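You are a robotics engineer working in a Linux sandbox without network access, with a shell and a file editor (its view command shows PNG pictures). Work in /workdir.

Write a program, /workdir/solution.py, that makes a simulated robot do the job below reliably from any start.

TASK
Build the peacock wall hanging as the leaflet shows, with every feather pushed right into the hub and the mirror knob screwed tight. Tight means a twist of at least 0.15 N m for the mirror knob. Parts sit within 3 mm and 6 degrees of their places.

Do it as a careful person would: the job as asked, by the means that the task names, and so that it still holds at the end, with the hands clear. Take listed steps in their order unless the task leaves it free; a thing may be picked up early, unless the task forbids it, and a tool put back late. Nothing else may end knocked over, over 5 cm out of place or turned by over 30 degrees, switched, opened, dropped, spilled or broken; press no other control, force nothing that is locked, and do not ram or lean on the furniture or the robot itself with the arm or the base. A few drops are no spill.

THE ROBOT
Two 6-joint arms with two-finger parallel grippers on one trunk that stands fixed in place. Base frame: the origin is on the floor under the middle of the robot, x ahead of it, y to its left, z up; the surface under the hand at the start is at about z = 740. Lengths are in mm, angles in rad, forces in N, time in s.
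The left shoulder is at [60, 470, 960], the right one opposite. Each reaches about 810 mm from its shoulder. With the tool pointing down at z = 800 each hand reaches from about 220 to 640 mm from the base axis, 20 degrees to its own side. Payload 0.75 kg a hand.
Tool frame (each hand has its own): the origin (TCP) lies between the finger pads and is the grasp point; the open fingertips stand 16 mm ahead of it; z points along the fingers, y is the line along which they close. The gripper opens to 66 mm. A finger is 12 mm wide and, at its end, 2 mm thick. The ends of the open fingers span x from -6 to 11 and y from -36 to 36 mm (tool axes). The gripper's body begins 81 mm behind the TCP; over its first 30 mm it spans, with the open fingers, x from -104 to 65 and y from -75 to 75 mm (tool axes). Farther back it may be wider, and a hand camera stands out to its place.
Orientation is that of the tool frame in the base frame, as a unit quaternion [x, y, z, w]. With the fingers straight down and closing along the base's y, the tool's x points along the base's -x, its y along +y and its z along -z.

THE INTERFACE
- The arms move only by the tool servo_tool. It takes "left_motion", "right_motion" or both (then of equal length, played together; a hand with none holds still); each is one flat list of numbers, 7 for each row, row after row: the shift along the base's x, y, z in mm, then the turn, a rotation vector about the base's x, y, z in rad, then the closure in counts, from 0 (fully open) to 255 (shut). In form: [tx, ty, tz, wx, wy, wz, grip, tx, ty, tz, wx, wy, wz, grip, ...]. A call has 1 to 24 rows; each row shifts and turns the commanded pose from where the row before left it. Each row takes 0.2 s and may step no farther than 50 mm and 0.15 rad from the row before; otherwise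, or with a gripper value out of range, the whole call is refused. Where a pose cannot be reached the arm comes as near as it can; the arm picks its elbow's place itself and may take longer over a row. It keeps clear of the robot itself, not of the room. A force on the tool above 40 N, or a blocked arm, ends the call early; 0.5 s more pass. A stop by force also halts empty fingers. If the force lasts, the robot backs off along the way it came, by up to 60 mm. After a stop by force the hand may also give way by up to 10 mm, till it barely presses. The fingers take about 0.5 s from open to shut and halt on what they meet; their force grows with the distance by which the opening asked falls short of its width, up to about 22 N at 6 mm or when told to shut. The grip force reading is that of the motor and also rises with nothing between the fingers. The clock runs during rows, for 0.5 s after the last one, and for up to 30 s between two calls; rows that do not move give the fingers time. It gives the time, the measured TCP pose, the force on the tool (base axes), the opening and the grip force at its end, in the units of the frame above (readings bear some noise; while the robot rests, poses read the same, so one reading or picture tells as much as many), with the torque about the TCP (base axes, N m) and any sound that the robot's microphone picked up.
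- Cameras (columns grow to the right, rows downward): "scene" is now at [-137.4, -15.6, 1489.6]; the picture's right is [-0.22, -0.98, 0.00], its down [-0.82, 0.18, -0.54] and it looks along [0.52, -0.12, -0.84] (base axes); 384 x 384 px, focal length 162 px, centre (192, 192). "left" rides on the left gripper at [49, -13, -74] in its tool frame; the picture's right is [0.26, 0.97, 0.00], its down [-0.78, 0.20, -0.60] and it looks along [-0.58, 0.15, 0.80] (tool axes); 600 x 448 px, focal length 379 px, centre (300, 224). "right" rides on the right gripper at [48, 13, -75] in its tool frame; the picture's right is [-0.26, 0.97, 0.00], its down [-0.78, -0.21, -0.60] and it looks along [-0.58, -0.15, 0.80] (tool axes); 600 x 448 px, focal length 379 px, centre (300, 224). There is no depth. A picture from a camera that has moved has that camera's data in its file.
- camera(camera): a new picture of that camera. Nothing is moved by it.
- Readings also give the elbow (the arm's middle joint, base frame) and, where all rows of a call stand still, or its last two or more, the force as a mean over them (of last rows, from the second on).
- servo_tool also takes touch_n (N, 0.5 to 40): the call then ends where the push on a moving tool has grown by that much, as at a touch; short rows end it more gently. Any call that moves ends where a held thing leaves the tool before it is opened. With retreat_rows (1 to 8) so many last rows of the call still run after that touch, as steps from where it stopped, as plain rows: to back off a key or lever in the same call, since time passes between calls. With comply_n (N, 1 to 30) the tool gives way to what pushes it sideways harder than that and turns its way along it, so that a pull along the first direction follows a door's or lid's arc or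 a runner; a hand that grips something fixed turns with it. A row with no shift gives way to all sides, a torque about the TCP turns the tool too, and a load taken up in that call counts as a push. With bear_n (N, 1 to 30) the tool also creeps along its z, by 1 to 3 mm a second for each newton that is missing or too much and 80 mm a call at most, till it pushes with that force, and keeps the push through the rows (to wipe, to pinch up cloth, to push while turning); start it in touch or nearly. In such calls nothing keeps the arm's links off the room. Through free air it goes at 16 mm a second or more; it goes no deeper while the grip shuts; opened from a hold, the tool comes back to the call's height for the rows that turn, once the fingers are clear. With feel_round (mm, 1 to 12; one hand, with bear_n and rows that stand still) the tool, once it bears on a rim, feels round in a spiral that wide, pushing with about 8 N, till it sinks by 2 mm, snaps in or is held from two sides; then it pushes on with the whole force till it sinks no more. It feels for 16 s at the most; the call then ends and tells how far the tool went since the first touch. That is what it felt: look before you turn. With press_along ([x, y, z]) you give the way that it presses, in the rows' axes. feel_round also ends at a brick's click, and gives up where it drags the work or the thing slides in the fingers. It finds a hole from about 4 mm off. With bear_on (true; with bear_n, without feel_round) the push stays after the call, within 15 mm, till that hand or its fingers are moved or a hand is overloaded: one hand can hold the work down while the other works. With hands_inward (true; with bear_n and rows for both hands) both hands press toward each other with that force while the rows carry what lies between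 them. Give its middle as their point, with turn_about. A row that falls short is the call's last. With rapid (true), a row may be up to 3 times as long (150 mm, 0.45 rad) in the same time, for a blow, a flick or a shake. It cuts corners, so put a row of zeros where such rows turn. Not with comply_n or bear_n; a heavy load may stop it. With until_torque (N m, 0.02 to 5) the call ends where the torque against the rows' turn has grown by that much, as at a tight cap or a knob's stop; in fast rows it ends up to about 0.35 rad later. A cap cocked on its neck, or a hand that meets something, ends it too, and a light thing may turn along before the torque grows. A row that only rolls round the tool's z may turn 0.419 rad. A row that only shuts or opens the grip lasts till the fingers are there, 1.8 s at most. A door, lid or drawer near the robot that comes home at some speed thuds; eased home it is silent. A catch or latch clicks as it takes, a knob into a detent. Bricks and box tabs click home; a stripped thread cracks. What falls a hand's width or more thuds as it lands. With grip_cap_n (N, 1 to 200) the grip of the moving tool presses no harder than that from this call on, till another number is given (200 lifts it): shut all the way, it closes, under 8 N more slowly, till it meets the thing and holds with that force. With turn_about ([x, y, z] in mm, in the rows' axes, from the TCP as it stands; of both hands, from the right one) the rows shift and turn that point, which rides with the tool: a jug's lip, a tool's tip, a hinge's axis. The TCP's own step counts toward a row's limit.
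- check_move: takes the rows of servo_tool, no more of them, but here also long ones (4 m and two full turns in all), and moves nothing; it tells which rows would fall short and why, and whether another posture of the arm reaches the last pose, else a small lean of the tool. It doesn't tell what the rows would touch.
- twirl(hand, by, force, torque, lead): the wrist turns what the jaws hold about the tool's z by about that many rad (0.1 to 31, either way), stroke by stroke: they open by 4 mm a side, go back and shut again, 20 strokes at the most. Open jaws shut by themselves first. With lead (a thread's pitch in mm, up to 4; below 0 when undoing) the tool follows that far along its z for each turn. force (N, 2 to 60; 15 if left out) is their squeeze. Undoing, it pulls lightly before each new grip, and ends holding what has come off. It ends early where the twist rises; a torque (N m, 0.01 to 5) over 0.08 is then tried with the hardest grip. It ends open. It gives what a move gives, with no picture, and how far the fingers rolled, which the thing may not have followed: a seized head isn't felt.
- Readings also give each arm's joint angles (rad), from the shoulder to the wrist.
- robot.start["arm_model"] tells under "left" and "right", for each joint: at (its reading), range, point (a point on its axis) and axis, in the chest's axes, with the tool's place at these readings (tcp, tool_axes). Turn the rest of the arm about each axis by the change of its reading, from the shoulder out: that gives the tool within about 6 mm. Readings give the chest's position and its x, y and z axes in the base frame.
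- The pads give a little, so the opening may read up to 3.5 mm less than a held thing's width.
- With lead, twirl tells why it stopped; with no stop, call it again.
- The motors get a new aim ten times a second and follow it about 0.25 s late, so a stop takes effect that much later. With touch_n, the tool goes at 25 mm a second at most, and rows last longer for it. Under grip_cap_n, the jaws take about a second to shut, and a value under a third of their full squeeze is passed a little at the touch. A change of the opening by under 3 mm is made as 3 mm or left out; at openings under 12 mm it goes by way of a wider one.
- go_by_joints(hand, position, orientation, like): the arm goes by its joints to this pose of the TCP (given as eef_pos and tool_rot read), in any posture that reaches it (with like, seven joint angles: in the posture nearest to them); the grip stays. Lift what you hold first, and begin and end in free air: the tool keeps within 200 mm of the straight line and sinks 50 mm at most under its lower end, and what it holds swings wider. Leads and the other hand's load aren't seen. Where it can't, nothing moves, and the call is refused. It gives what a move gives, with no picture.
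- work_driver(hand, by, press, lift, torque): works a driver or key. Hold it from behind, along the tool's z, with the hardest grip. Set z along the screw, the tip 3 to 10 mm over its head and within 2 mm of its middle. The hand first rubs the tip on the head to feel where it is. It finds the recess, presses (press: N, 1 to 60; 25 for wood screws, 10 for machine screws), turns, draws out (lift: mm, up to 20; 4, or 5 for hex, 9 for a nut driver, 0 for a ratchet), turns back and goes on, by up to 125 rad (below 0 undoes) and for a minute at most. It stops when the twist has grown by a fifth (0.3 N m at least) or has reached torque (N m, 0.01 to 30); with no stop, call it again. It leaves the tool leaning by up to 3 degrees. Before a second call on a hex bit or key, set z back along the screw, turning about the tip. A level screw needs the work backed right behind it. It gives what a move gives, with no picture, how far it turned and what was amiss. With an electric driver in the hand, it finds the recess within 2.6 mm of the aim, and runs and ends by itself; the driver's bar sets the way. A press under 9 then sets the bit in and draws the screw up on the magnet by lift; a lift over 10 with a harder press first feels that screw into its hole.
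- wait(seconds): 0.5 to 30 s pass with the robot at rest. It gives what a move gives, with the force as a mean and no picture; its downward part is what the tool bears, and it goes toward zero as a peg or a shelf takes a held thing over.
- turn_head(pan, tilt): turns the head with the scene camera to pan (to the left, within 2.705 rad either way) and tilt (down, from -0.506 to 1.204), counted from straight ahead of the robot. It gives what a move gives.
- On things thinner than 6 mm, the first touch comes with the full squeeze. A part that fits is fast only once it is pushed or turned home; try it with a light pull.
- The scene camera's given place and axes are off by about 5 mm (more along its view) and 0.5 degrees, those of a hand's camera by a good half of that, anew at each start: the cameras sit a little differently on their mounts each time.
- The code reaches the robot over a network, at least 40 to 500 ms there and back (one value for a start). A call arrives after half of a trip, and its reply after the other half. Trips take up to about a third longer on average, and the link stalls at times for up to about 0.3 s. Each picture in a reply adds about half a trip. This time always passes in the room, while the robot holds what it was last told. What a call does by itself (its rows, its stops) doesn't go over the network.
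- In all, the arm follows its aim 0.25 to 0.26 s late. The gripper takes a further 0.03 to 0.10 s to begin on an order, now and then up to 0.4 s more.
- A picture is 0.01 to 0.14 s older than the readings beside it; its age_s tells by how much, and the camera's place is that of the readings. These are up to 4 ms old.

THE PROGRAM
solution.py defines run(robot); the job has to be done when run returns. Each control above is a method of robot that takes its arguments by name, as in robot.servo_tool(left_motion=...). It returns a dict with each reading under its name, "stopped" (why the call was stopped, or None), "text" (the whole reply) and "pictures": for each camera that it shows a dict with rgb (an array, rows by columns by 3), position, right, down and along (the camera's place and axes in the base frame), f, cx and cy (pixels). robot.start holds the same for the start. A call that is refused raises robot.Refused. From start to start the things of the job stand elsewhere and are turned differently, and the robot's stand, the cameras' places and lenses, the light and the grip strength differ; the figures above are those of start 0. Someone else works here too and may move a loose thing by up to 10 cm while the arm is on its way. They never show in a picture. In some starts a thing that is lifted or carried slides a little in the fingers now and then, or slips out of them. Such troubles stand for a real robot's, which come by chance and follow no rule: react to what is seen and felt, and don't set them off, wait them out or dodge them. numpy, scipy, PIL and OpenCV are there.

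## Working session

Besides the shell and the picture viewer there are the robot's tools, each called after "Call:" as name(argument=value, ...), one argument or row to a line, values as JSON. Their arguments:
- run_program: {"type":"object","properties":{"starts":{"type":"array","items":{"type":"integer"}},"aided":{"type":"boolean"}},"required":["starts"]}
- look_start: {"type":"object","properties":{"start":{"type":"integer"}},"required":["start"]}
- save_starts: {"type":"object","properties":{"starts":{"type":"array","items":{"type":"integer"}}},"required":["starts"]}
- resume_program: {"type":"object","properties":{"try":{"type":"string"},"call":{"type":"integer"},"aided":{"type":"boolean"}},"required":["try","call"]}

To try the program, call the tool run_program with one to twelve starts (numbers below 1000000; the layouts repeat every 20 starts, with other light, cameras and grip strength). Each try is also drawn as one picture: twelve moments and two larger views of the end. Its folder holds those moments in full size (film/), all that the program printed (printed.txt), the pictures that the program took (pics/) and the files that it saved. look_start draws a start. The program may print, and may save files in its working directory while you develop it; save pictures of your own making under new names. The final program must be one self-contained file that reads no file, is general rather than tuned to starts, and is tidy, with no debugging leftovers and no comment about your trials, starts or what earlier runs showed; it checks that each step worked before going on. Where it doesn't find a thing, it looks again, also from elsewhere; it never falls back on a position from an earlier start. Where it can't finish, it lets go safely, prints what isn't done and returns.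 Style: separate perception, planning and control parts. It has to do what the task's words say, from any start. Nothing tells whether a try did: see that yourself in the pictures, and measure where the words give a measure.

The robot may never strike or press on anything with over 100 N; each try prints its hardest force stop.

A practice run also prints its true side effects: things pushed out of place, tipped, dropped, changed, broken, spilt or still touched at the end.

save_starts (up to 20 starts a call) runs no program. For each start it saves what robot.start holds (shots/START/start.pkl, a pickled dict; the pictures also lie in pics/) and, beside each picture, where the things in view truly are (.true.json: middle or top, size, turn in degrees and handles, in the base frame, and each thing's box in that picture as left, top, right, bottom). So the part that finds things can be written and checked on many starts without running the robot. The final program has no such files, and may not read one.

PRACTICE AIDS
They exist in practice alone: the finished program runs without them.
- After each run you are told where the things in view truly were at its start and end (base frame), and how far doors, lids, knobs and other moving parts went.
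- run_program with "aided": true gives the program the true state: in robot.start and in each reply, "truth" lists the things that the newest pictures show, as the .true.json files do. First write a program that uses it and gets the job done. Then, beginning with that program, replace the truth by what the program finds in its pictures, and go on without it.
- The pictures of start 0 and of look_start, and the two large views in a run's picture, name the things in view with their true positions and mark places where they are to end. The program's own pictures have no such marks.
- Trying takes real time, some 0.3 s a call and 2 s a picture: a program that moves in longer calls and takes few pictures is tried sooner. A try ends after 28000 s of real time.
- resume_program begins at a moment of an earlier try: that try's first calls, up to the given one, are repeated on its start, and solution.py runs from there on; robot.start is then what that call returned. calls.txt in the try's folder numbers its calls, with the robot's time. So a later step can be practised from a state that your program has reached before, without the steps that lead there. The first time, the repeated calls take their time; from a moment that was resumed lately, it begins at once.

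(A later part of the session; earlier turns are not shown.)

```bash
cd /workdir && wc -l src/*.py && cat src/40_planning.py
```

```text
   189 src/10_geometry.py
   413 src/20_models.py
   712 src/30_perception.py
   548 src/40_planning.py
   497 src/50_control.py
   332 src/60_job.py
  2691 total
# ======================================================================================
# Planning
# ======================================================================================

TRAVEL_Z = 828.0
CARRY_ROOM = 14.0
LOOK_HEIGHT = 85.0
RELAY_COST = 4.0
DRAG_COST = 2.0
DRAG_LEG = 60.0
NUDGE = 30.0
STROKE = 2.7
ROUTES = ((0, np.inf), (TRAVEL_Z, 500), (870, np.inf), (870, 460), (900, 380))


class Grasp:
    """A way to hold a thing: frame is the tool's pose in the thing's frame.

    A final grasp leaves the hand camera a good view of the part's way into its seat.
    """
    way = UP

    def __init__(self, spot, width, yaw, cost=0.0, final=True, turn=0, pitch=0, roll=0, height=2.3):
        self.width, self.final = width, final and abs(pitch) <= 20 and not roll
        self.cost = cost + abs(turn) / 20 + (pitch / 15) ** 2 + abs(roll) / 6
        height += 3 * np.cos(pitch * DEG) + 4.85 * abs(np.sin(pitch * DEG)) + (width / 2 + 4) * abs(np.sin(roll * DEG))
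        hand = pose(rotation=rot_y(pitch * DEG) @ rot_x(np.pi + roll * DEG)) @ pose(3 * UP - FINGERTIP)
        self.frame = self.release = flat(*spot, height, (yaw + turn) * DEG) @ hand
        self.squared = flat(*spot, height, yaw * DEG) @ hand


class Pinch:
    """A way to hold a tumbled part, coming from way, and to let go of it so that it ends face up.

    The part lines up with the fingers as they shut. release is the tool's pose in the frame of the part at rest.
    """
    final = False
    UPS = np.array([rot_y(pitch * DEG) @ rot_x(roll * DEG) @ -UP
                    for pitch, roll in product(range(-84, 85, 4), range(-54, 55, 6))])

    def __init__(self, part, tool, site, width, way):
        self.width, self.frame, self.way = width, inverse(part.place) @ tool, way @ part.place[:3, :3]
        point, across = site
        line = self.frame[:3, 1] * np.sign(self.frame[:3, 1] @ across)
        self.squared = turning_about(point, swing(line, across)) @ self.frame
        self.release, self.cost = self.best_release(part.shape)
        self.cost += norm(line - across) * 4

    def best_release(self, shape):
        """Weighs how far the part is past its balance against how far it has to drop for the hand to keep clear."""
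        ups = np.r_[[UP], self.UPS @ self.squared[:3, :3].T]
        hand = hand_points(round(self.width) + 10)
        lowest = (ups @ apply(self.squared, hand).T - np.where(hand[:, 2] < -60, 12, 2)).min(1)
        heights = ups @ shape.corners.T
        pivots, drops = shape.corners[heights.argmin(1)], np.maximum(heights.min(1) - lowest, 0)
        tilts = np.arccos(np.clip(ups[:, 2], -1, 1))
        spans = ((shape.centre - pivots) * ups)[:, :2].sum(1) / np.maximum(np.sin(tilts), 0.01)
        beyond = np.pi / 2 - tilts - np.arctan2(shape.centre[2], np.maximum(spans, 10))
        leans = np.arccos(np.clip(-ups @ self.squared[:3, 2], -1, 1))
        costs = np.maximum(25 * DEG - beyond, 0) / (8 * DEG) + tilts + drops / 8 + leans ** 2
        best = costs.argmin()
        tilted = turning_about(pivots[best] * (1, 1, 0), swing(ups[best], UP))
        height = drops[best] + 1 - apply(tilted, shape.corners)[:, 2].min()
        return raised(tilted, height) @ self.squared, costs[best]


PITCHES = (0, -10, 10, -20, 20, -30, 30)


def feather_grasps(head, head_width, stem):
    grasps = [Grasp((head, 0), head_width, yaw, final=not yaw, turn=turn, pitch=pitch, roll=roll)
              for yaw, turn, pitch, roll in product((0, 180), (0, -10, 10), PITCHES, (0, -6, 6))]
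    return grasps + [Grasp((x, 0), 7, yaw, 1.5, False, pitch=pitch, roll=roll)
                     for x, yaw, pitch, roll in product(stem, (0, 180), (*PITCHES, -42, 42), (0, -12, 12, -24, 24))]


def slab_grasps(spots):
    """Each spot is a point, the direction across which it is gripped, the width there and a cost."""
    return [Grasp(spot, width, across + flip, cost, pitch=pitch, roll=roll)
            for (spot, across, width, cost), flip, pitch, roll in product(spots, (90, -90), PITCHES, (0, -5, 5))]


def wing_grasps(side):
    return slab_grasps([((26 * side, -15), 37 * side, 40, 0), ((27.5 * side, -15), 55 * side, 42, 0.3),
                        ((28 * side, -14), 72 * side, 44, 0.6)])


GRASPS = {name: sorted(grasps, key=lambda grasp: grasp.cost) for name, grasps in {
    "short feather": feather_grasps(52, 24, [20]),
    "long feather": feather_grasps(90.5, 30.4, [52, 25]),
    "right wing": wing_grasps(1),
    "left wing": wing_grasps(-1),
    "body": slab_grasps([((0, -13), 0, 40, 0), ((1.2, 25), 0, 16, 1.0)]),
    "knob": [Grasp(heading(yaw * DEG)[:2] * 0.3, 27, yaw, pitch=pitch, height=4)
             for yaw, pitch in product(range(0, 360, 30), PITCHES)],
    "board": [Grasp(pin, 6, yaw, cost, pitch=pitch, height=height)
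              for (pin, height, cost), yaw, pitch in product(
                  [(DOWEL, 18, 0), (STUD, 27, 0.5), (STUD, 36.5, 2)], range(0, 360, 10), PITCHES)]}.items()}


@cache
def pinch_sites(shape):
    """Where a part can be pinched: the point, the direction across it, and its width there."""
    sites = [(shape.centre + heading(yaw) * 0.3, heading(yaw), 2 * KNOB_RADIUS)
             for yaw in np.arange(0, np.pi, 10 * DEG) if shape.round]
    for grasp in GRASPS[shape.name]:
        if grasp.frame[2, 2] < -0.9999 and np.allclose(grasp.frame, grasp.squared) and not shape.round:
            site = np.r_[apply(grasp.frame, FINGERTIP)[:2], shape.centre[2]], grasp.frame[:3, 1], grasp.width
            if all(norm(site[0] - other[0]) > 0.5 for other in sites):
                sites.append(site)
    return sites + [(point, UP, shape.middle[2]) for point, _, width in sites[:1 if shape.round else None]]


def pushes(shape, yaw):
    """Shut fingers behind a part that is to slide in a direction: on its ground, or on a tray's rim."""
    line = pinch_sites(shape)[0][0] - np.outer(np.arange(0, 120, 0.5), heading(yaw * DEG))
    gaps = shape.solids[0][0].distance(line)
    for (height, gap), flip, pitch in product(((0, 7.5), (TRAY_HEIGHT - TRAY_FLOOR, 4.8)), (90, -90), PITCHES):
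        yield Grasp(line[np.argmax(gaps > gap), :2], 0, yaw + flip, height / 7, pitch=pitch, height=height)


def board_holds():
    """Shut fingers on bare spots of the board, leaning clear of a hand that turns the knob."""
    holds, leans = [], ((-30, 0), (-40, 0), (0, 35), (0, -35), (0, 45), (0, -45))
    for spot, yaw, (pitch, roll) in product(BARE_SPOTS, range(0, 360, 15), leans):
        hold = Grasp(spot, 0, yaw, pitch=pitch, roll=roll, height=-abs(roll) / 20)
        points = apply(hold.frame, hand_points(0))
        apart = (np.linalg.norm(points[:, :2] - STUD, axis=1) - np.where(points[:, 2] > 126, 142, 80)).min()
        hold.cost = (abs(pitch) + abs(roll) - min(apart, 50)) / 30
        if apart > 12:
            holds.append(hold)
    return sorted(holds, key=lambda hold: hold.cost)


HOLDS = board_holds()


class Move:
    """Taking a thing with an arm, to set it into a seat or to bring it to a place; shut fingers nudge it there."""

    def __init__(self, cost, arm, thing, grasp, opening, seat=None, place=None):
        self.cost, self.arm, self.thing, self.grasp, self.opening = cost, arm, thing, grasp, opening
        self.seat, self.place, self.nudges = seat, place, not grasp.width

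    @property
    def tool(self):
        return self.thing.place @ self.grasp.frame


def cheapest(options):
    return min(options, key=lambda option: option.cost, default=None)


def without_repeats(path):
    """The stops of a path that differ from the ones before them."""
    return [b for a, b in zip(path, path[1:]) if np.abs(b - a).max() > 0.002]


def clearance(points, solids, above=1.5):
    """The least level distance of points from the solids that they do not pass over."""
    least = Prism.BORDER
    for prism, frame in solids:
        low = points[points[:, 2] < frame[2, 3] + prism.top + above]
        if len(low):
            least = min(least, prism.distance(apply(inverse(frame), low)).min())
    return least


def headroom(points, solids, beside=20.0):
    """How high points are over the table, and over the solids within a level distance of them."""
    least = points[:, 2].min() - TABLE_Z
    for prism, frame in solids:
        near = points[prism.distance(apply(inverse(frame), points)) < beside]
        least = min(least, near[:, 2].min(initial=np.inf) - frame[2, 3] - prism.top)
    return least


class Planner:
    """Chooses grasps, the board's place, spots to put parts down, viewpoints and routes."""

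    def __init__(self, bench, arms):
        self.bench, self.arms = bench, arms
        self.failures, self.misses = Counter(), []

    def effort(self, arm, tool, margin=0.06):
        """0 for a pose that an arm takes with ease, more near its stretch, and infinite where it cannot go."""
        joints = arm.linkage.solve(tool)
        if joints is None:
            return np.inf
        joints = joints - arm.offsets
        if (not arm.linkage.allows(joints, margin) or joints[2] < 0.33 + 2 * margin or joints[4] < 0.3
                or abs(joints[3]) > 1.5 or self.meets_leaflet(tool, 15 + 200 * margin)
                or tool[0, 3] < 2 * STAND_FRONT and self.meets_stand(arm.linkage.forward(joints), 10 + 100 * margin)
                or abs(tool[1, 3]) > 400 and self.sticks_out(arm, tool, 5 + 200 * margin)):
            return np.inf
        return max(0.0, 0.7 - joints[2]) * 2

    @staticmethod
    def meets_stand(tool, room):
        x, _, z = apply(tool, hand_points(48)).T
        return np.any((x < STAND_FRONT + room) & (z < STAND_TOP + 8))

    @staticmethod
    def sticks_out(arm, tool, room):
        """Beyond the width of the robot's stand there may be a wall."""
        wrist = tool[1, 3] - tool[1, 2] * arm.linkage.hand
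        return max(np.abs(apply(tool, hand_points(48))[:, 1]).max(), abs(wrist) + 50) > STAND_HALF_WIDTH - room

    def meets_leaflet(self, tool, room):
        if self.bench.leaflet is None:
            return False
        x, y, z = apply(inverse(self.bench.leaflet.place) @ tool, hand_points(48)).T
        return np.any((x > z * LEAFLET_LEAN - room) & (np.abs(y) < LEAFLET_HALF_WIDTH + room) & (z < LEAFLET_HEIGHT))

    def drawn_in(self, arm, tool, radius=np.inf):
        """The pose, moved toward the shoulder until it is within reach and within a radius, or None."""
        bearing, distance = arm.linkage.polar(tool[:3, 3] - tool[:3, 2] * arm.linkage.hand)
        for by in np.arange(max(0.0, distance - radius), 400, 5):
            nearer = shifted(tool, -heading(bearing) * by)
            if self.effort(arm, nearer, 0.0) < np.inf:
                return nearer
        return None

    def misses_near(self, tool):
        """How often the fingers have been at about this spot in vain."""
        return sum(norm(apply(tool, FINGERTIP) - spot) < 8 for spot in self.misses)

    def nearest_arms(self, point):
        return sorted(self.arms, key=lambda arm: arm.linkage.polar(point)[1])

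    def obstacles(self, place, without=()):
        """The solids that rise above the ground on which something lies at a place."""
        level = max(place[2, 3], self.bench.ground(place[:3, 3]) - 2)
        return [(prism, frame) for prism, frame in self.bench.solids(without) if frame[2, 3] + prism.top > level + 3]

    @staticmethod
    def best_opening(tool, width, solids, others):
        """The opening that leaves the fingers the most room, and that room. They must shut on none of the others."""
        openings = [min(66, width + more) for more in (18, 12, 8, 5)]
        rooms = []
        for opening in openings:
            rooms.append(min(clearance(apply(tool, hand_points(opening)), solids),
                             clearance(apply(tool, closing_points(opening, width)), others)))
            if rooms[-1] > 5:
                break
        return openings[np.argmax(rooms)], max(rooms)

    def picks(self, thing, grasps):
        """The ways in which a thing can be taken as it lies."""
        place, moves = thing.place, []
        solids, others = self.obstacles(place), self.obstacles(place, [thing])
        for grasp, arm in product(grasps, self.arms):
            tool = place @ grasp.frame
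            cost = grasp.cost + self.effort(arm, tool) + self.failures[thing, arm, grasp]
            if cost < np.inf and self.effort(arm, raised(tool, 40), 0.03) < np.inf:
                opening, room = self.best_opening(tool, round(grasp.width), solids, others)
                if room > 0.8:
                    moves.append(Move(cost + (max(0.0, 5 - room) / 2) ** 2, arm, thing, grasp, opening))
        return moves

    def seat_effort(self, arm, frame, seat, board, margin=0.06):
        """How hard it is to bring a part home that is held with the tool at frame."""
        places = [seat.place, seat.before(seat.gates[0] + 12, 8), seat.before(seat.gates[0] + 12, 45 * seat.slides)]
        return max(self.effort(arm, board @ place @ frame, margin) for place in places)

    def mounting_cost(self, arm, grasp, seat, board):
        if not grasp.final:
            return np.inf
        cost = max(self.seat_effort(arm, frame, seat, board) for frame in (grasp.frame, grasp.squared))
        leaning_in = max(0.0, grasp.frame[0, 2]) * seat.slides
        return cost + 4 * leaning_in

    def fits_at_seat(self, grasp, seat):
        solids = self.bench.board.solids(np.eye(4))[1:]
        return clearance(apply(seat.place @ grasp.frame, hand_points(round(grasp.width) + 6)), solids) > 1.5

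    def direct_moves(self, part, seats):
        """For each seat, the best way to take a part straight there, or None."""
        board = self.bench.board.place
        picks = self.picks(part, [grasp for grasp in GRASPS[part.shape.name] if grasp.final])
        best = []
        for seat in seats:
            moves = [Move(pick.cost + self.mounting_cost(pick.arm, pick.grasp, seat, board),
                          pick.arm, part, pick.grasp, pick.opening, seat) for pick in picks if seat.shape is part.shape]
            best.append(next((move for move in sorted(moves, key=lambda move: move.cost)
                              if move.cost < np.inf and self.fits_at_seat(move.grasp, seat)), None))
        return best

    def free_places(self, part, near, margin=10.0):
        """Places on the table, in a tray or on the board with room for a part, the nearest ones first."""
        bench, shape, solids = self.bench, part.shape, self.bench.solids([part])
        spots = np.array(list(product(np.arange(bench.front + 30, 620, 30), np.arange(-540, 541, 30), [0])))
        for spot in sorted(spots, key=lambda spot: norm((spot - near)[:2])):
            level = bench.ground(spot)
            higher = [(prism, frame) for prism, frame in solids if frame[2, 3] + prism.top > level + 3]
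< truncated lines 304-320 >
... grasp, seat, board), arm, grasp)
                  for arm, grasp, seat in product(self.arms, GRASPS[part.shape.name], seats)
                  if grasp.final and seat.shape is part.shape and self.fits_at_seat(grasp, seat)]
        finals = sorted((final for final in finals if final[0] < np.inf), key=lambda final: final[0])[:12]
        picks = sorted(self.picks(part, GRASPS[part.shape.name]), key=lambda pick: pick.cost)[:120]
        if not finals or not picks:
            return None
        takers = {picks[0].arm, finals[0][1]}
        near = part.middle if len(takers) == 1 else np.array([self.bench.front, 0, 0])
        for place in self.free_places(part, near):
            then = next((cost + self.effort(arm, place @ grasp.frame) for cost, arm, grasp in finals
                         if self.room_to_let_go(arm, part, grasp, place)), None)
            first = then is not None and next(
                (pick for pick in picks if self.room_to_let_go(pick.arm, part, pick.grasp, place)), None)
            if first:
                cost = RELAY_COST + first.cost + then + self.effort(first.arm, place @ first.grasp.frame)
                moves.append(Move(cost, first.arm, part, first.grasp, first.opening, place=place))
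                if len(moves) > 40 or cost < RELAY_COST + picks[0].cost + finals[0][0] + 0.3:
                    break
        return cheapest(moves)

    def pinches(self, part):
        """The ways in which a tumbled part can be taken: the pinch, the opening and the fingers' room."""
        solids, skin = self.bench.solids([part]), apply(part.place, part.shape.skin[0])
        for (point, across, width), roll, side in product(pinch_sites(part.shape), (0, 10, -10, 22, -22), (1, -1)):
            x, y, z = part.place[:3, :3] @ across * side
            slope = np.arcsin(np.clip(z, -1, 1)) + roll * DEG
            if abs(slope) > 40 * DEG or part.shape.round and roll:
                continue
            line = heading(np.arctan2(y, x)) * np.cos(slope) + UP * np.sin(slope)
            way = unit(UP - line * line[2])
            for pitch in (0, 15, -15, 30, -30, 40, -40, 46, -46):
                axes = rot(line * pitch * DEG) @ np.c_[np.cross(way, line), line, -way]
                for depth in (3.5, 1.5, -0.5):
                    tool = pose(apply(part.place, point) - way * depth, axes) @ pose(-FINGERTIP)
                    opening, room = self.room_to_pinch(tool, round(width), solids, skin)
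                    if room > -1.5:
                        pinch = Pinch(part, tool, (point, across), width, way)
                        pinch.cost += (pitch / 40) ** 2 + (3.5 - depth) / 4 + (max(0.0, 6 - room) / 2.5) ** 2
                        pinch.cost += norm(point - part.shape.centre) / 60 + (width < 10)
                        yield pinch, opening
                        break

    @staticmethod
    def room_to_pinch(tool, width, solids, skin):
        """The opening that leaves the fingers the most room beside a tumbled part and other things, and that room."""
        x, y, z = apply(inverse(tool), skin).T
        between = (z < FINGERTIP[2] + 1) & (np.abs(x - FINGERTIP[0]) < 7 + 0.3 * (FINGERTIP[2] - z))
        half, rooms = np.abs(y[between]).max(initial=width / 2), {}
        for opening in (min(66, width + more) for more in (18, 12, 7)):
            points = apply(tool, hand_points(opening))
            if (points[:, 2] - np.where(hand_points(opening)[:, 2] < -60, 5, 1.5)).min() > TABLE_Z and z.min() > -65:
                rooms[opening] = min(opening / 2 - half, clearance(points, solids),
                                     clearance(apply(tool, closing_points(opening, width)), solids, 0) + 1)
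        return max(rooms.items(), key=lambda item: item[1], default=(0, -np.inf))

    def righting_move(self, part):
        """The best way to bring a tumbled part face up to a free place, or None."""
        bench, picks = self.bench, []
        for (pinch, opening), arm in product(self.pinches(part), self.arms):
            tool = part.place @ pinch.frame
            cost = pinch.cost + self.effort(arm, tool) + self.effort(arm, raised(tool, 40), 0.03)
            cost += self.misses_near(tool)
            if cost < np.inf:
                picks.append(Move(cost, arm, part, pinch, opening))
        places = (place for place in self.free_places(part, part.middle, 70)
                  if not bench.board.covers(apply(place, part.shape.middle)))
        places = list(islice(places, 600))
        log("  righting", len(picks), len(places), sorted(round(pick.cost, 1) for pick in picks)[:3])  # DBG
        for move in sorted(picks, key=lambda pick: pick.cost)[:40]:
            for place in places:
                tool = place @ move.grasp.release
                if (self.room_to_let_go(move.arm, part, move.grasp, place) and self.effort(move.arm, tool) < 0.3
                        and clearance(apply(tool, hand_points(66)), self.obstacles(place, [part]), 6) > 18):
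                    move.place = place
                    return move
        return None

    def nudge_move(self, part):
        """The best way to slide a part that cannot be taken into the open and toward an arm, or None."""
        bench, solids, moves = self.bench, self.obstacles(part.place, [part]), []
        rim = apply(part.place, part.shape.rim)
        for yaw in range(0, 360, 15):
            shift = part.place[:3, :3] @ heading(yaw * DEG) * NUDGE
            rooms = [clearance(rim + shift * share, solids) for share in (0, 0.25, 0.5, 0.75, 1)]
            if (min(rooms) < min(rooms[0] - 1, 3) or shift[0] < 0 and rim[:, 0].min() + shift[0] < bench.front + 10
                    or bench.ground(part.middle + shift) != bench.ground(part.middle)):
                continue
            for push, arm in product(pushes(part.shape, yaw), self.arms):
                tools = [shifted(part.place @ push.frame, by) for by in (0, shift, 40 * UP)]
                cost = push.cost + self.misses_near(tools[0]) + sum(self.effort(arm, tool) for tool in tools)
                cost += abs(arm.linkage.polar(part.middle + shift)[1] - 400) / 30 - rooms[-1] / 3
                if cost < np.inf and all(clearance(apply(tool, hand_points(0)), solids, -1) > 2 for tool in tools):
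                    moves.append(Move(cost, arm, part, push, 0, place=shifted(part.place, shift)))
        return cheapest(moves)

    def next_move(self, parts, seats):
        """Pairs parts with seats and returns the first move; a part that lies on the board goes first."""
        bench = self.bench
        for part, seat in product(parts, seats):
            if part.shape is seat.shape and seat.has_taken(inverse(bench.board.place) @ part.place):
                return self.direct_moves(part, [seat])[0]
        table = [self.direct_moves(part, seats) for part in parts]
        costs = np.array([[min(move.cost if move else np.inf, 2 * RELAY_COST) + 100 * (part.shape is not seat.shape)
                           for move, seat in zip(moves, seats)] for moves, part in zip(table, parts)])
        pairs = sorted(zip(*linear_sum_assignment(costs)),
                       key=lambda pair: (not bench.board.covers(parts[pair[0]].middle), costs[pair]))
        for row, column in pairs:
            moves = [table[row][column]]
            if costs[row, column] > RELAY_COST + 1:
                moves.append(self.relay_move(parts[row], [seats[column]]))
            if any(moves):
                return cheapest(filter(None, moves))
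        blocked = (part for part in parts if not self.picks(part, GRASPS[part.shape.name]))
        return next(filter(None, map(self.nudge_move, blocked)), None)

    def board_cost(self, board, seats):
        """How hard it is to fill the seats with the board at a place."""
        total = 6 * RELAY_COST * (KNOB_SEAT in seats and self.knob_plan(board) is None)
        for seat in seats:
            supply = [part.middle for part in self.bench.parts(seat.shape)] or [board[:3, 3]]
            supplier, best = self.nearest_arms(np.mean(supply, 0))[0], 6 * RELAY_COST
            for grasp, arm in product(GRASPS[seat.shape.name], self.arms):
                cost = grasp.cost + RELAY_COST * (arm is not supplier)
                if cost < best:
                    best = min(best, cost + self.mounting_cost(arm, grasp, seat, board))
            total += best
        return total

    def board_move(self, seats, gain=DRAG_COST):
        """The next leg on which to draw the board toward a better place, or None if it may stay."""
        bench, board = self.bench, self.bench.board
        solids = [solid for thing in (*bench.trays, *bench.fixtures, *bench.loose) for solid in thing.solids(thing.place)
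                  if thing not in bench.loose or not board.covers(thing.middle)]
        rim = apply(raised(board.place, -BOARD_THICKNESS), board.shape.rim)
        room, front = clearance(rim, solids), min(bench.front - 50, rim[:, 0].min())

        def is_free(shift):
            return (rim[:, 0].min() + shift[0] >= front and clearance(rim + shift, solids) > 16
                    and all(clearance(rim + shift * share, solids) > min(room - 1, 10) for share in (0.25, 0.5, 0.75)))

        limit = self.board_cost(board.place, seats) - gain
        shifts = [np.array(shift) for shift in product(np.arange(-280, 41, 20), np.arange(-240, 241, 20), [0.0])]
        costs = [(self.board_cost(shifted(board.place, shift), seats) + norm(shift) / 200, shift)
                 for shift in shifts if limit > 0 and norm(shift) > 15 and is_free(shift)]
        log("  board cost", limit + gain, sorted(((round(c, 1), s[:2].tolist()) for c, s in costs))[:2])  # DBG
        for cost, shift in sorted(costs, key=lambda option: option[0])[:10]:
            move = cost < limit and self.drag_move(shift / np.ceil(norm(shift) / DRAG_LEG))
            if move:
                return move
        return None

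    def drag_move(self, shift):
        """A pin is drawn along the line on which the fingers close, or it would slide out of them."""
        board = self.bench.board
        grasps = [grasp for grasp in GRASPS["board"]
                  if abs(board.place[:3, :3] @ grasp.frame[:3, 1] @ shift) > 0.99 * norm(shift)]
        moves = self.picks(board, grasps)
        for move in moves:
            move.cost += self.effort(move.arm, shifted(move.tool, shift))
            move.place = shifted(board.place, shift)
        return cheapest(move for move in moves if move.cost < np.inf)

    @staticmethod
    def over_knob(arm, board, height, roll=STROKE):
        """An arm's pose for turning the knob at a height over its seat."""
        grip = apply(board @ KNOB_SEAT.before(height), GRASPS["knob"][0].frame[2, 3] * UP)
        return downward(grip, arm.linkage.polar(grip)[0] + roll) @ pose((-FINGERTIP[0], 0, 0))

    def knob_plan(self, board):
        """The arm that turns the knob and the pose in which the other one holds the board down, or None."""
        for turner, holder in (self.arms, self.arms[::-1]):
            tools = [self.over_knob(turner, board, height, roll)
                     for height, roll in product((0, 20), np.linspace(-STROKE, STROKE, 7))]
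            if all(self.effort(turner, tool) < np.inf for tool in tools):
                for tool in (board @ hold.frame for hold in HOLDS):
                    wrist = tool[:3, 3] - tool[:3, 2] * holder.linkage.hand
                    if ((wrist[1] - tools[0][1, 3]) * np.sign(holder.linkage.shoulder[1]) > 120
                            and self.effort(holder, tool) + self.effort(holder, raised(tool, 70), 0.03) < 0.5):
                        return turner, tool
        return None

    @staticmethod
    def parking(arm):
        return downward(arm.linkage.shoulder + (220, 0, 0), 0)

    def viewpoint(self, arm, point, height, turn=0.0, slantwise=False):
        """A pose from which the hand camera sees a point on the table, or None."""
        bearing, solids = arm.linkage.polar(point)[0], self.bench.solids()
        options = list(product((0.45, 0.8, 1.2), (0, 0.4, -0.4, 0.9, -0.9, 1.5, -1.5, 2.2, -2.2)))
        for ahead, more in sorted(options, key=lambda option: slantwise * (abs(option[1]) - 1.5 * option[0])):
            yaw = bearing + turn + more
            tool = downward(np.r_[point[:2], TABLE_Z + height] - heading(yaw) * ahead * height, yaw)
            if (self.effort(arm, tool) < 0.3 and arm.linkage.polar(tool[:3, 3])[1] > 220
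                    and clearance(apply(tool, hand_points(66)), solids, 20) > 22):
                return tool
        return None

    @staticmethod
    def sampled(arm, path):
        """The tool's poses in short steps along a path of joint angles."""
        legs = [np.linspace(a, b, 3 + int(np.abs((b - a) * (25, 25, 25, 8, 8, 6)).max()))[1:]
                for a, b in zip([arm.joints, *path], path)]
        return [arm.linkage.forward(joints + arm.offsets) for leg in legs for joints in leg]

    def route(self, arm, goal, points, ladder=ROUTES):
        """Joint angles that lead to a pose, by way of a lifted or drawn-in arm if the tool's points need that."""
        solids, best = self.bench.solids(), (-np.inf, None)
        for height, radius in ladder:
            start, end = (raised(end, max(0.0, height - end[2, 3])) for end in (arm.tool, goal))
            stops = [self.drawn_in(arm, *stop) for stop in ([start], [start, radius], [end, radius], [end])]
            if any(stop is None for stop in stops):
                continue
            path = without_repeats([arm.joints, *(arm.joints_for(stop) for stop in (*stops, goal))])
            swept = [apply(tool, points) for tool in self.sampled(arm, path)]
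            room = clearance(np.vstack(swept), solids, 6) if swept else np.inf
            if room > best[0]:
                best = room, path
            if room > 15:
                break
        log("    route", height, radius, "%.0f" % best[0])  # DBG
        return best[1]

    def carrying_route(self, arm, goal, points):
        """A route that ends over a pose and stays as low as is safe, so that what slips does not fall far."""
        path = self.route(arm, goal, points, ROUTES[1:])
        if not path:
            return path
        solids, tools = self.bench.solids(), self.sampled(arm, path)
        swept = np.array([apply(tool, points) for tool in tools])
        heights = np.array([tool[2, 3] for tool in tools])
        needed = heights + CARRY_ROOM - [headroom(cloud, solids) for cloud in swept]
        way = np.cumsum(np.linalg.norm(np.diff(swept[..., :2], axis=0, prepend=swept[:1, :, :2]), axis=2).max(1))
        needed = (needed - 0.4 * np.abs(way[:, None] - way)).max(1)
        tools = [self.drawn_in(arm, raised(tool, by)) for tool, by in zip(tools, np.minimum(needed - heights, 0))]
        log("    carry", [round(tool[2, 3]) for tool in tools if tool is not None])  # DBG
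        return without_repeats([arm.joints, *(arm.joints_for(tool) for tool in tools if tool is not None)])
```

```bash
cd /workdir && cat src/60_job.py
```

```text
# ======================================================================================
# The job
# ======================================================================================

class Job:
    SETBACKS = 4
    TOLERANCE = 2.0
    SIDES = (0.0, 1.3, -1.3)

    def __init__(self, robot):
        self.robot = robot
        arms = [Arm(robot, side) for side in ("left", "right")]
        self.vision = Vision(robot, arms)
        self.bench = Bench(self.vision)
        self.planner = Planner(self.bench, arms)
        self.hands = {arm: Hand(arm, self.bench, self.planner) for arm in arms}
        self.active, self.tight = None, False
        self.drags, self.setbacks, self.searches = 8, 0, 0
        self.refits, self.fumbles, self.unfound = Counter(), Counter(), Counter()

    def use(self, arm):
        """The hand of an arm, with the other one out of its way."""
        self.other(self.hands[arm]).park()
        self.active = self.hands[arm]
        return self.active

    def other(self, hand):
        return next(other for other in self.hands.values() if other is not hand)

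    def look_at(self, point, height, turn=0.0, arms=None, slantwise=False):
        """A picture of a point on the table, or None if no hand can get one."""
        for arm in arms or self.planner.nearest_arms(point):
            tool = self.planner.viewpoint(arm, point, height, turn, slantwise)
            if tool is not None:
                return self.use(arm).look_from(tool)
        return None

    def overview(self):
        """A picture of the whole table, with the hands out of the way."""
        for hand in self.hands.values():
            hand.park()
        return Picture(self.robot.camera(camera="scene")["pictures"]["scene"])

    def survey(self):
        for arm, hand in self.hands.items():
            hand.rise()
            self.vision.shoot(arm)
            hand.park()
        for pan, tilt in ((0, 0.91), (0, 0.75), (0.25, 1.0), (-0.25, 1.0)):
            self.robot.turn_head(pan=pan, tilt=tilt)
            if self.bench.survey(self.overview()):
                return
        raise Setback("the board, the trays and the leaflet do not all show")

    def find_board(self, arm=None, turn=0.0):
        """A picture of the board, whose place is then known."""
        board = self.bench.board
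        for height, more in ((150, 0), (230, 0), (230, 1), (300, -1)):
            picture = self.look_at(board.place[:3, 3], height, turn + more, arm and [arm])
            if picture and self.vision.follow(picture, board, roam=140):
                return picture
        raise Setback("the board does not show")

    def calibrate(self, arm):
        """Views of the board from three sides tell how far the joints' readings are off."""
        for turn in self.SIDES:
            self.find_board(arm, turn)
            log("cal", arm.side, arm.offsets * 1e3, desc(self.bench.board.place))  # DBG

    def open_seats(self, seats=SEATS):
        return [seat for seat in seats if seat not in self.bench.filled]

    def missing(self):
        """How many parts of each shape the open seats need beyond those that are known."""
        return Counter(seat.shape for seat in self.open_seats()) - Counter(part.shape for part in self.bench.loose)

    def scan(self, point, height=210, turn=0.0):
        picture = self.look_at(point, height, turn)
        if picture:
            self.bench.observe(picture, point, 190)
        return picture

    def examine(self, shape, point):
        """Looks at a point slantwise from three sides, for a part that may lie any way up."""
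        bench, part = self.bench, None
        for _ in range(3):
            pictures = (self.look_at(point, 95, turn + 0.3 * np.sin(self.searches), slantwise=True)
                        for turn in (0.0, 2.0, -2.0))
            views = [bench.clues(picture, shape) for picture in pictures if picture]
            part = bench.make_out(views, shape, point) if views else None
            if part is None or norm((part.middle - point)[:2]) < 30:
                break
            point = part.middle
        if part:
            bench.loose.append(part if self.fumbles[shape] > 1 else bench.settled(part))

    def search(self):
        """Looks for the missing parts where they were last, and from there outward over the table."""
        bench = self.bench
        self.searches += 1
        if any(self.fumbles[shape] > 1 for shape in self.missing()):
            bench.resurvey(self.overview())
        tracked = [shape for shape in self.missing() if shape in bench.last_seen and self.fumbles[shape] % 4 < 3]
        for shape in tracked:
            self.examine(shape, bench.last_seen[shape])
        for height, turn in ((210, 0.0), (170, 1.2 * (-1) ** self.searches)):
            points = [np.array(point) for point in product((300, 490, 680), range(-600, 601, 200), [TABLE_Z])]
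            while points and self.missing():
                shape = next(iter(self.missing()))
                hint = np.mean([part.middle for part in bench.parts(shape)] or [bench.board.middle], 0)
                points.sort(key=lambda point: norm((point - bench.last_seen.get(shape, hint))[:2]))
                point = points.pop(0)
                picture = self.scan(point, height, turn)
                if picture and shape in self.missing() and (turn or shape in tracked):
                    spots, area = bench.traces([bench.clues(picture, shape)], point, 130, (10,))
                    log("    traces", shape.name, round(area), spots[:1].round())  # DBG
                    if area > 90:
                        self.examine(shape, np.median(spots, 0))
        self.unfound = self.missing()

    def review(self, seat, picture):
        """Tells whether a picture shows a seat's part; if that is not home, it counts as loose again."""
        bench = self.bench
        place = bench.check(picture, seat)
        if place is None:
            return False
        log("  review", SEATS.index(seat), seat.shape.name, desc(inverse(seat.place) @ place), "error %.1f" % seat.error(place))  # DBG
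        allowed = min(self.TOLERANCE + 0.4 * self.refits[seat], 3.0)
        bench.mark(seat, seat.has_taken(place) if seat is KNOB_SEAT else seat.error(place) < allowed)
        if seat not in bench.filled:
            log("RETRY refit", seat.shape.name)  # DBG
            self.refits[seat] += 1
            bench.loose.append(bench.thing(seat.shape.name, bench.board.place @ place, (2, 2, 1, 0.05)))
        return True

    def inspect(self, seats, picture=None):
        """Looks at seats, from other sides if need be; one whose part does not show counts as open."""
        board, unseen, views = self.bench.board, list(seats), Counter()
        while unseen:
            board.stirred()
            if picture and self.vision.follow(picture, board, roam=100):
                unseen = [seat for seat in unseen if not self.review(seat, picture)]
            if unseen and views[unseen[0]] == len(self.SIDES):
                self.bench.mark(unseen.pop(0), False)
            if unseen:
                spot = apply(board.place @ unseen[0].place, unseen[0].shape.middle)
                picture = self.look_at((spot + board.place[:3, 3]) / 2, 140, self.SIDES[views[unseen[0]]])
                views[unseen[0]] += 1

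    def confirm(self, seat):
        self.active.arm.grip(66)
        self.inspect([seat], self.vision.shoot(self.active.arm))

    def plan(self, seats):
        """The board is drawn into reach while it is bare, for feathers shake loose on the way."""
        bench, planner = self.bench, self.planner
        for part in bench.loose:
            if part.tumbled and (move := planner.righting_move(part)):
                return move
        parts = [part for part in bench.loose if not part.tumbled and any(part.shape is seat.shape for seat in seats)]
        if not parts:
            return None
        move = planner.board_move(SEATS) if self.drags and not bench.filled else None
        self.drags = self.drags - 1 if move else 0
        return move or planner.next_move(parts, seats) or planner.board_move(seats, gain=0.0)

    def approach(self, move):
        """Looks at a thing from above; returns the move as it is best in the light of that, or None."""
        hand = self.use(move.arm)
        hand.arm.set_opening(66)
        hand.hover(move.tool)
        if move.thing.tumbled:
            return move
        picture, before = self.vision.shoot(hand.arm), move.tool
        if move.thing is self.bench.board:
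            move.thing.stirred()
            seen = self.vision.follow(picture, move.thing, roam=140)
            return move if seen and norm((move.tool - before)[:3, 3]) < 10 else None
        self.bench.observe(picture, move.thing.middle, 130)
        if move.thing not in self.bench.loose or norm(step_between(before, move.tool) * (1, 1, 1, 99, 99, 99)) > 15:
            return None
        if move.nudges:
            return move
        picks = [pick for pick in self.planner.picks(move.thing, [move.grasp]) if pick.arm is move.arm]
        if not picks or picks[0].cost > move.cost + 1:
            return None
        move.opening = picks[0].opening
        return move

    def carry_out(self, move):
        hand = self.active
        if move.nudges:
            return hand.nudge(move)
        hand.take(move)
        if move.thing is self.bench.board:
            hand.drag(move.place)
            hand.arm.grip(66)
            if not self.vision.follow(self.vision.shoot(hand.arm), move.thing, roam=60):
                self.find_board()
            log("  dragged", desc(move.thing.place))  # DBG
        elif move.seat is None:
            hand.put_down(move.place)
        else:
            hand.mount(move.seat)
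            self.confirm(move.seat)

    def advance(self, seats):
        """Makes one move toward filling the seats, once every part is accounted for."""
        if self.missing() - self.unfound:
            self.search()
        self.unfound &= self.missing()
        move = self.plan(seats)
        if move is None:
            self.find_board()
            for part in self.bench.loose:
                if part.tumbled or any(part.shape is seat.shape for seat in seats):
                    self.distrust(part)
            self.search()
            move = self.plan(seats)
        self.attempt(move)

    def distrust(self, part):
        """The part will be looked for anew."""
        self.fumbles[part.shape] += 1
        self.bench.forget(part)

    def attempt(self, move):
        if move is None:
            raise Setback("nothing in reach would help")
        log("MOVE", move.arm.side, move.thing.shape.name, desc(move.thing.place), gd(move.grasp), "cost %.1f" % move.cost, "seat %d" % SEATS.index(move.seat) if move.seat else desc(move.place), "TUMBLED" * move.thing.tumbled)  # DBG
        try:
            if self.approach(move):
                self.carry_out(move)
                self.fumbles[move.thing.shape] = 0
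            else:
                self.planner.failures[move.thing, move.arm, move.grasp] += 0.3
                self.fumbles[move.thing.shape] += move.thing not in self.bench.loose
                log("RETRY approach")  # DBG
        except Setback as setback:
            print("Setback:", setback)
            self.planner.failures[move.thing, move.arm, move.grasp] += 1.5
            self.take_stock(move)

    def take_stock(self, move):
        """After a move has failed, empties the hand and finds out what has become of the thing."""
        at_seat, left_lying = self.active.engaged, move.thing in self.bench.loose
        self.active.recover()
        if at_seat:
            self.confirm(move.seat)
        elif left_lying:
            self.planner.misses += [apply(move.tool, FINGERTIP)] * move.thing.tumbled
            self.distrust(move.thing)

    def fill(self, step):
        """Carries out one step of the leaflet, and puts right what shifts meanwhile."""
        seats = [seat for seat in SEATS if seat in step or seat.slides and SEATS.index(seat) < SEATS.index(step[0])]
        for _ in range(14 + 5 * len(step)):
            if not self.open_seats(seats):
                self.inspect(seats)
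            if not self.open_seats(seats):
                return
            self.advance(next(filter(None, map(self.open_seats, LEAFLET_STEPS.values()))))
        raise Setback("a step of the leaflet does not come to an end")

    def tighten(self):
        """One hand holds the board down while the other one screws the knob tight."""
        self.fill([KNOB_SEAT])
        while (plan := self.planner.knob_plan(self.bench.board.place)) is None:
            self.attempt(self.planner.board_move([KNOB_SEAT], gain=0.0))
        turner = self.hands[plan[0]]
        self.use(self.other(turner).arm).bear_on(plan[1], Hand.HOLDING_FORCE)
        self.active = turner
        self.tight = turner.screw()
        turner.rise(turner.arm.tool[2, 3] + 50)
        self.other(turner).park()
        if not self.tight:
            raise Setback("the knob does not get tight")

    def persist(self, action, *arguments):
        """Carries out an action, and begins it again after a setback."""
        while True:
            try:
                return action(*arguments)
            except Exception as setback:
                if not isinstance(setback, Setback): log("PRINT CRASH", _trace())  # DBG
                self.setbacks += 1
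                if self.setbacks > self.SETBACKS:
                    raise Setback(setback) from setback
                print("Setback:", setback)
                self.empty_hands()

    def empty_hands(self):
        for hand in self.hands.values():
            hand.recover()

    def prepare(self):
        self.persist(self.survey)
        for arm, tray in zip(self.hands, self.bench.trays):
            self.persist(self.calibrate, arm)
            for x in (-75, 75):
                self.persist(self.scan, apply(tray.place, (x, 0, 0)))
        self.persist(self.search)

    def build(self):
        for step in LEAFLET_STEPS.values():
            self.persist(self.fill, step)
        self.persist(self.tighten)
        self.persist(self.fill, [KNOB_SEAT])

    def withdraw(self):
        self.empty_hands()
        for hand in self.hands.values():
            try:
                hand.park()
            except Exception as setback:
                print("Setback:", setback)

    def report(self):
        undone = [title for title, seats in LEAFLET_STEPS.items() if self.open_seats(seats)]
        undone += ["tightening the knob"] * (not self.tight)
        print(f"Not done: {', '.join(undone)}." if undone else "The peacock is built, and its knob is tight.")


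def run(robot):
    job = Job(robot)
    try:
        job.prepare()
        job.build()
    except Setback as setback:
        print("Giving up:", setback)
    job.withdraw()
    job.report()
```

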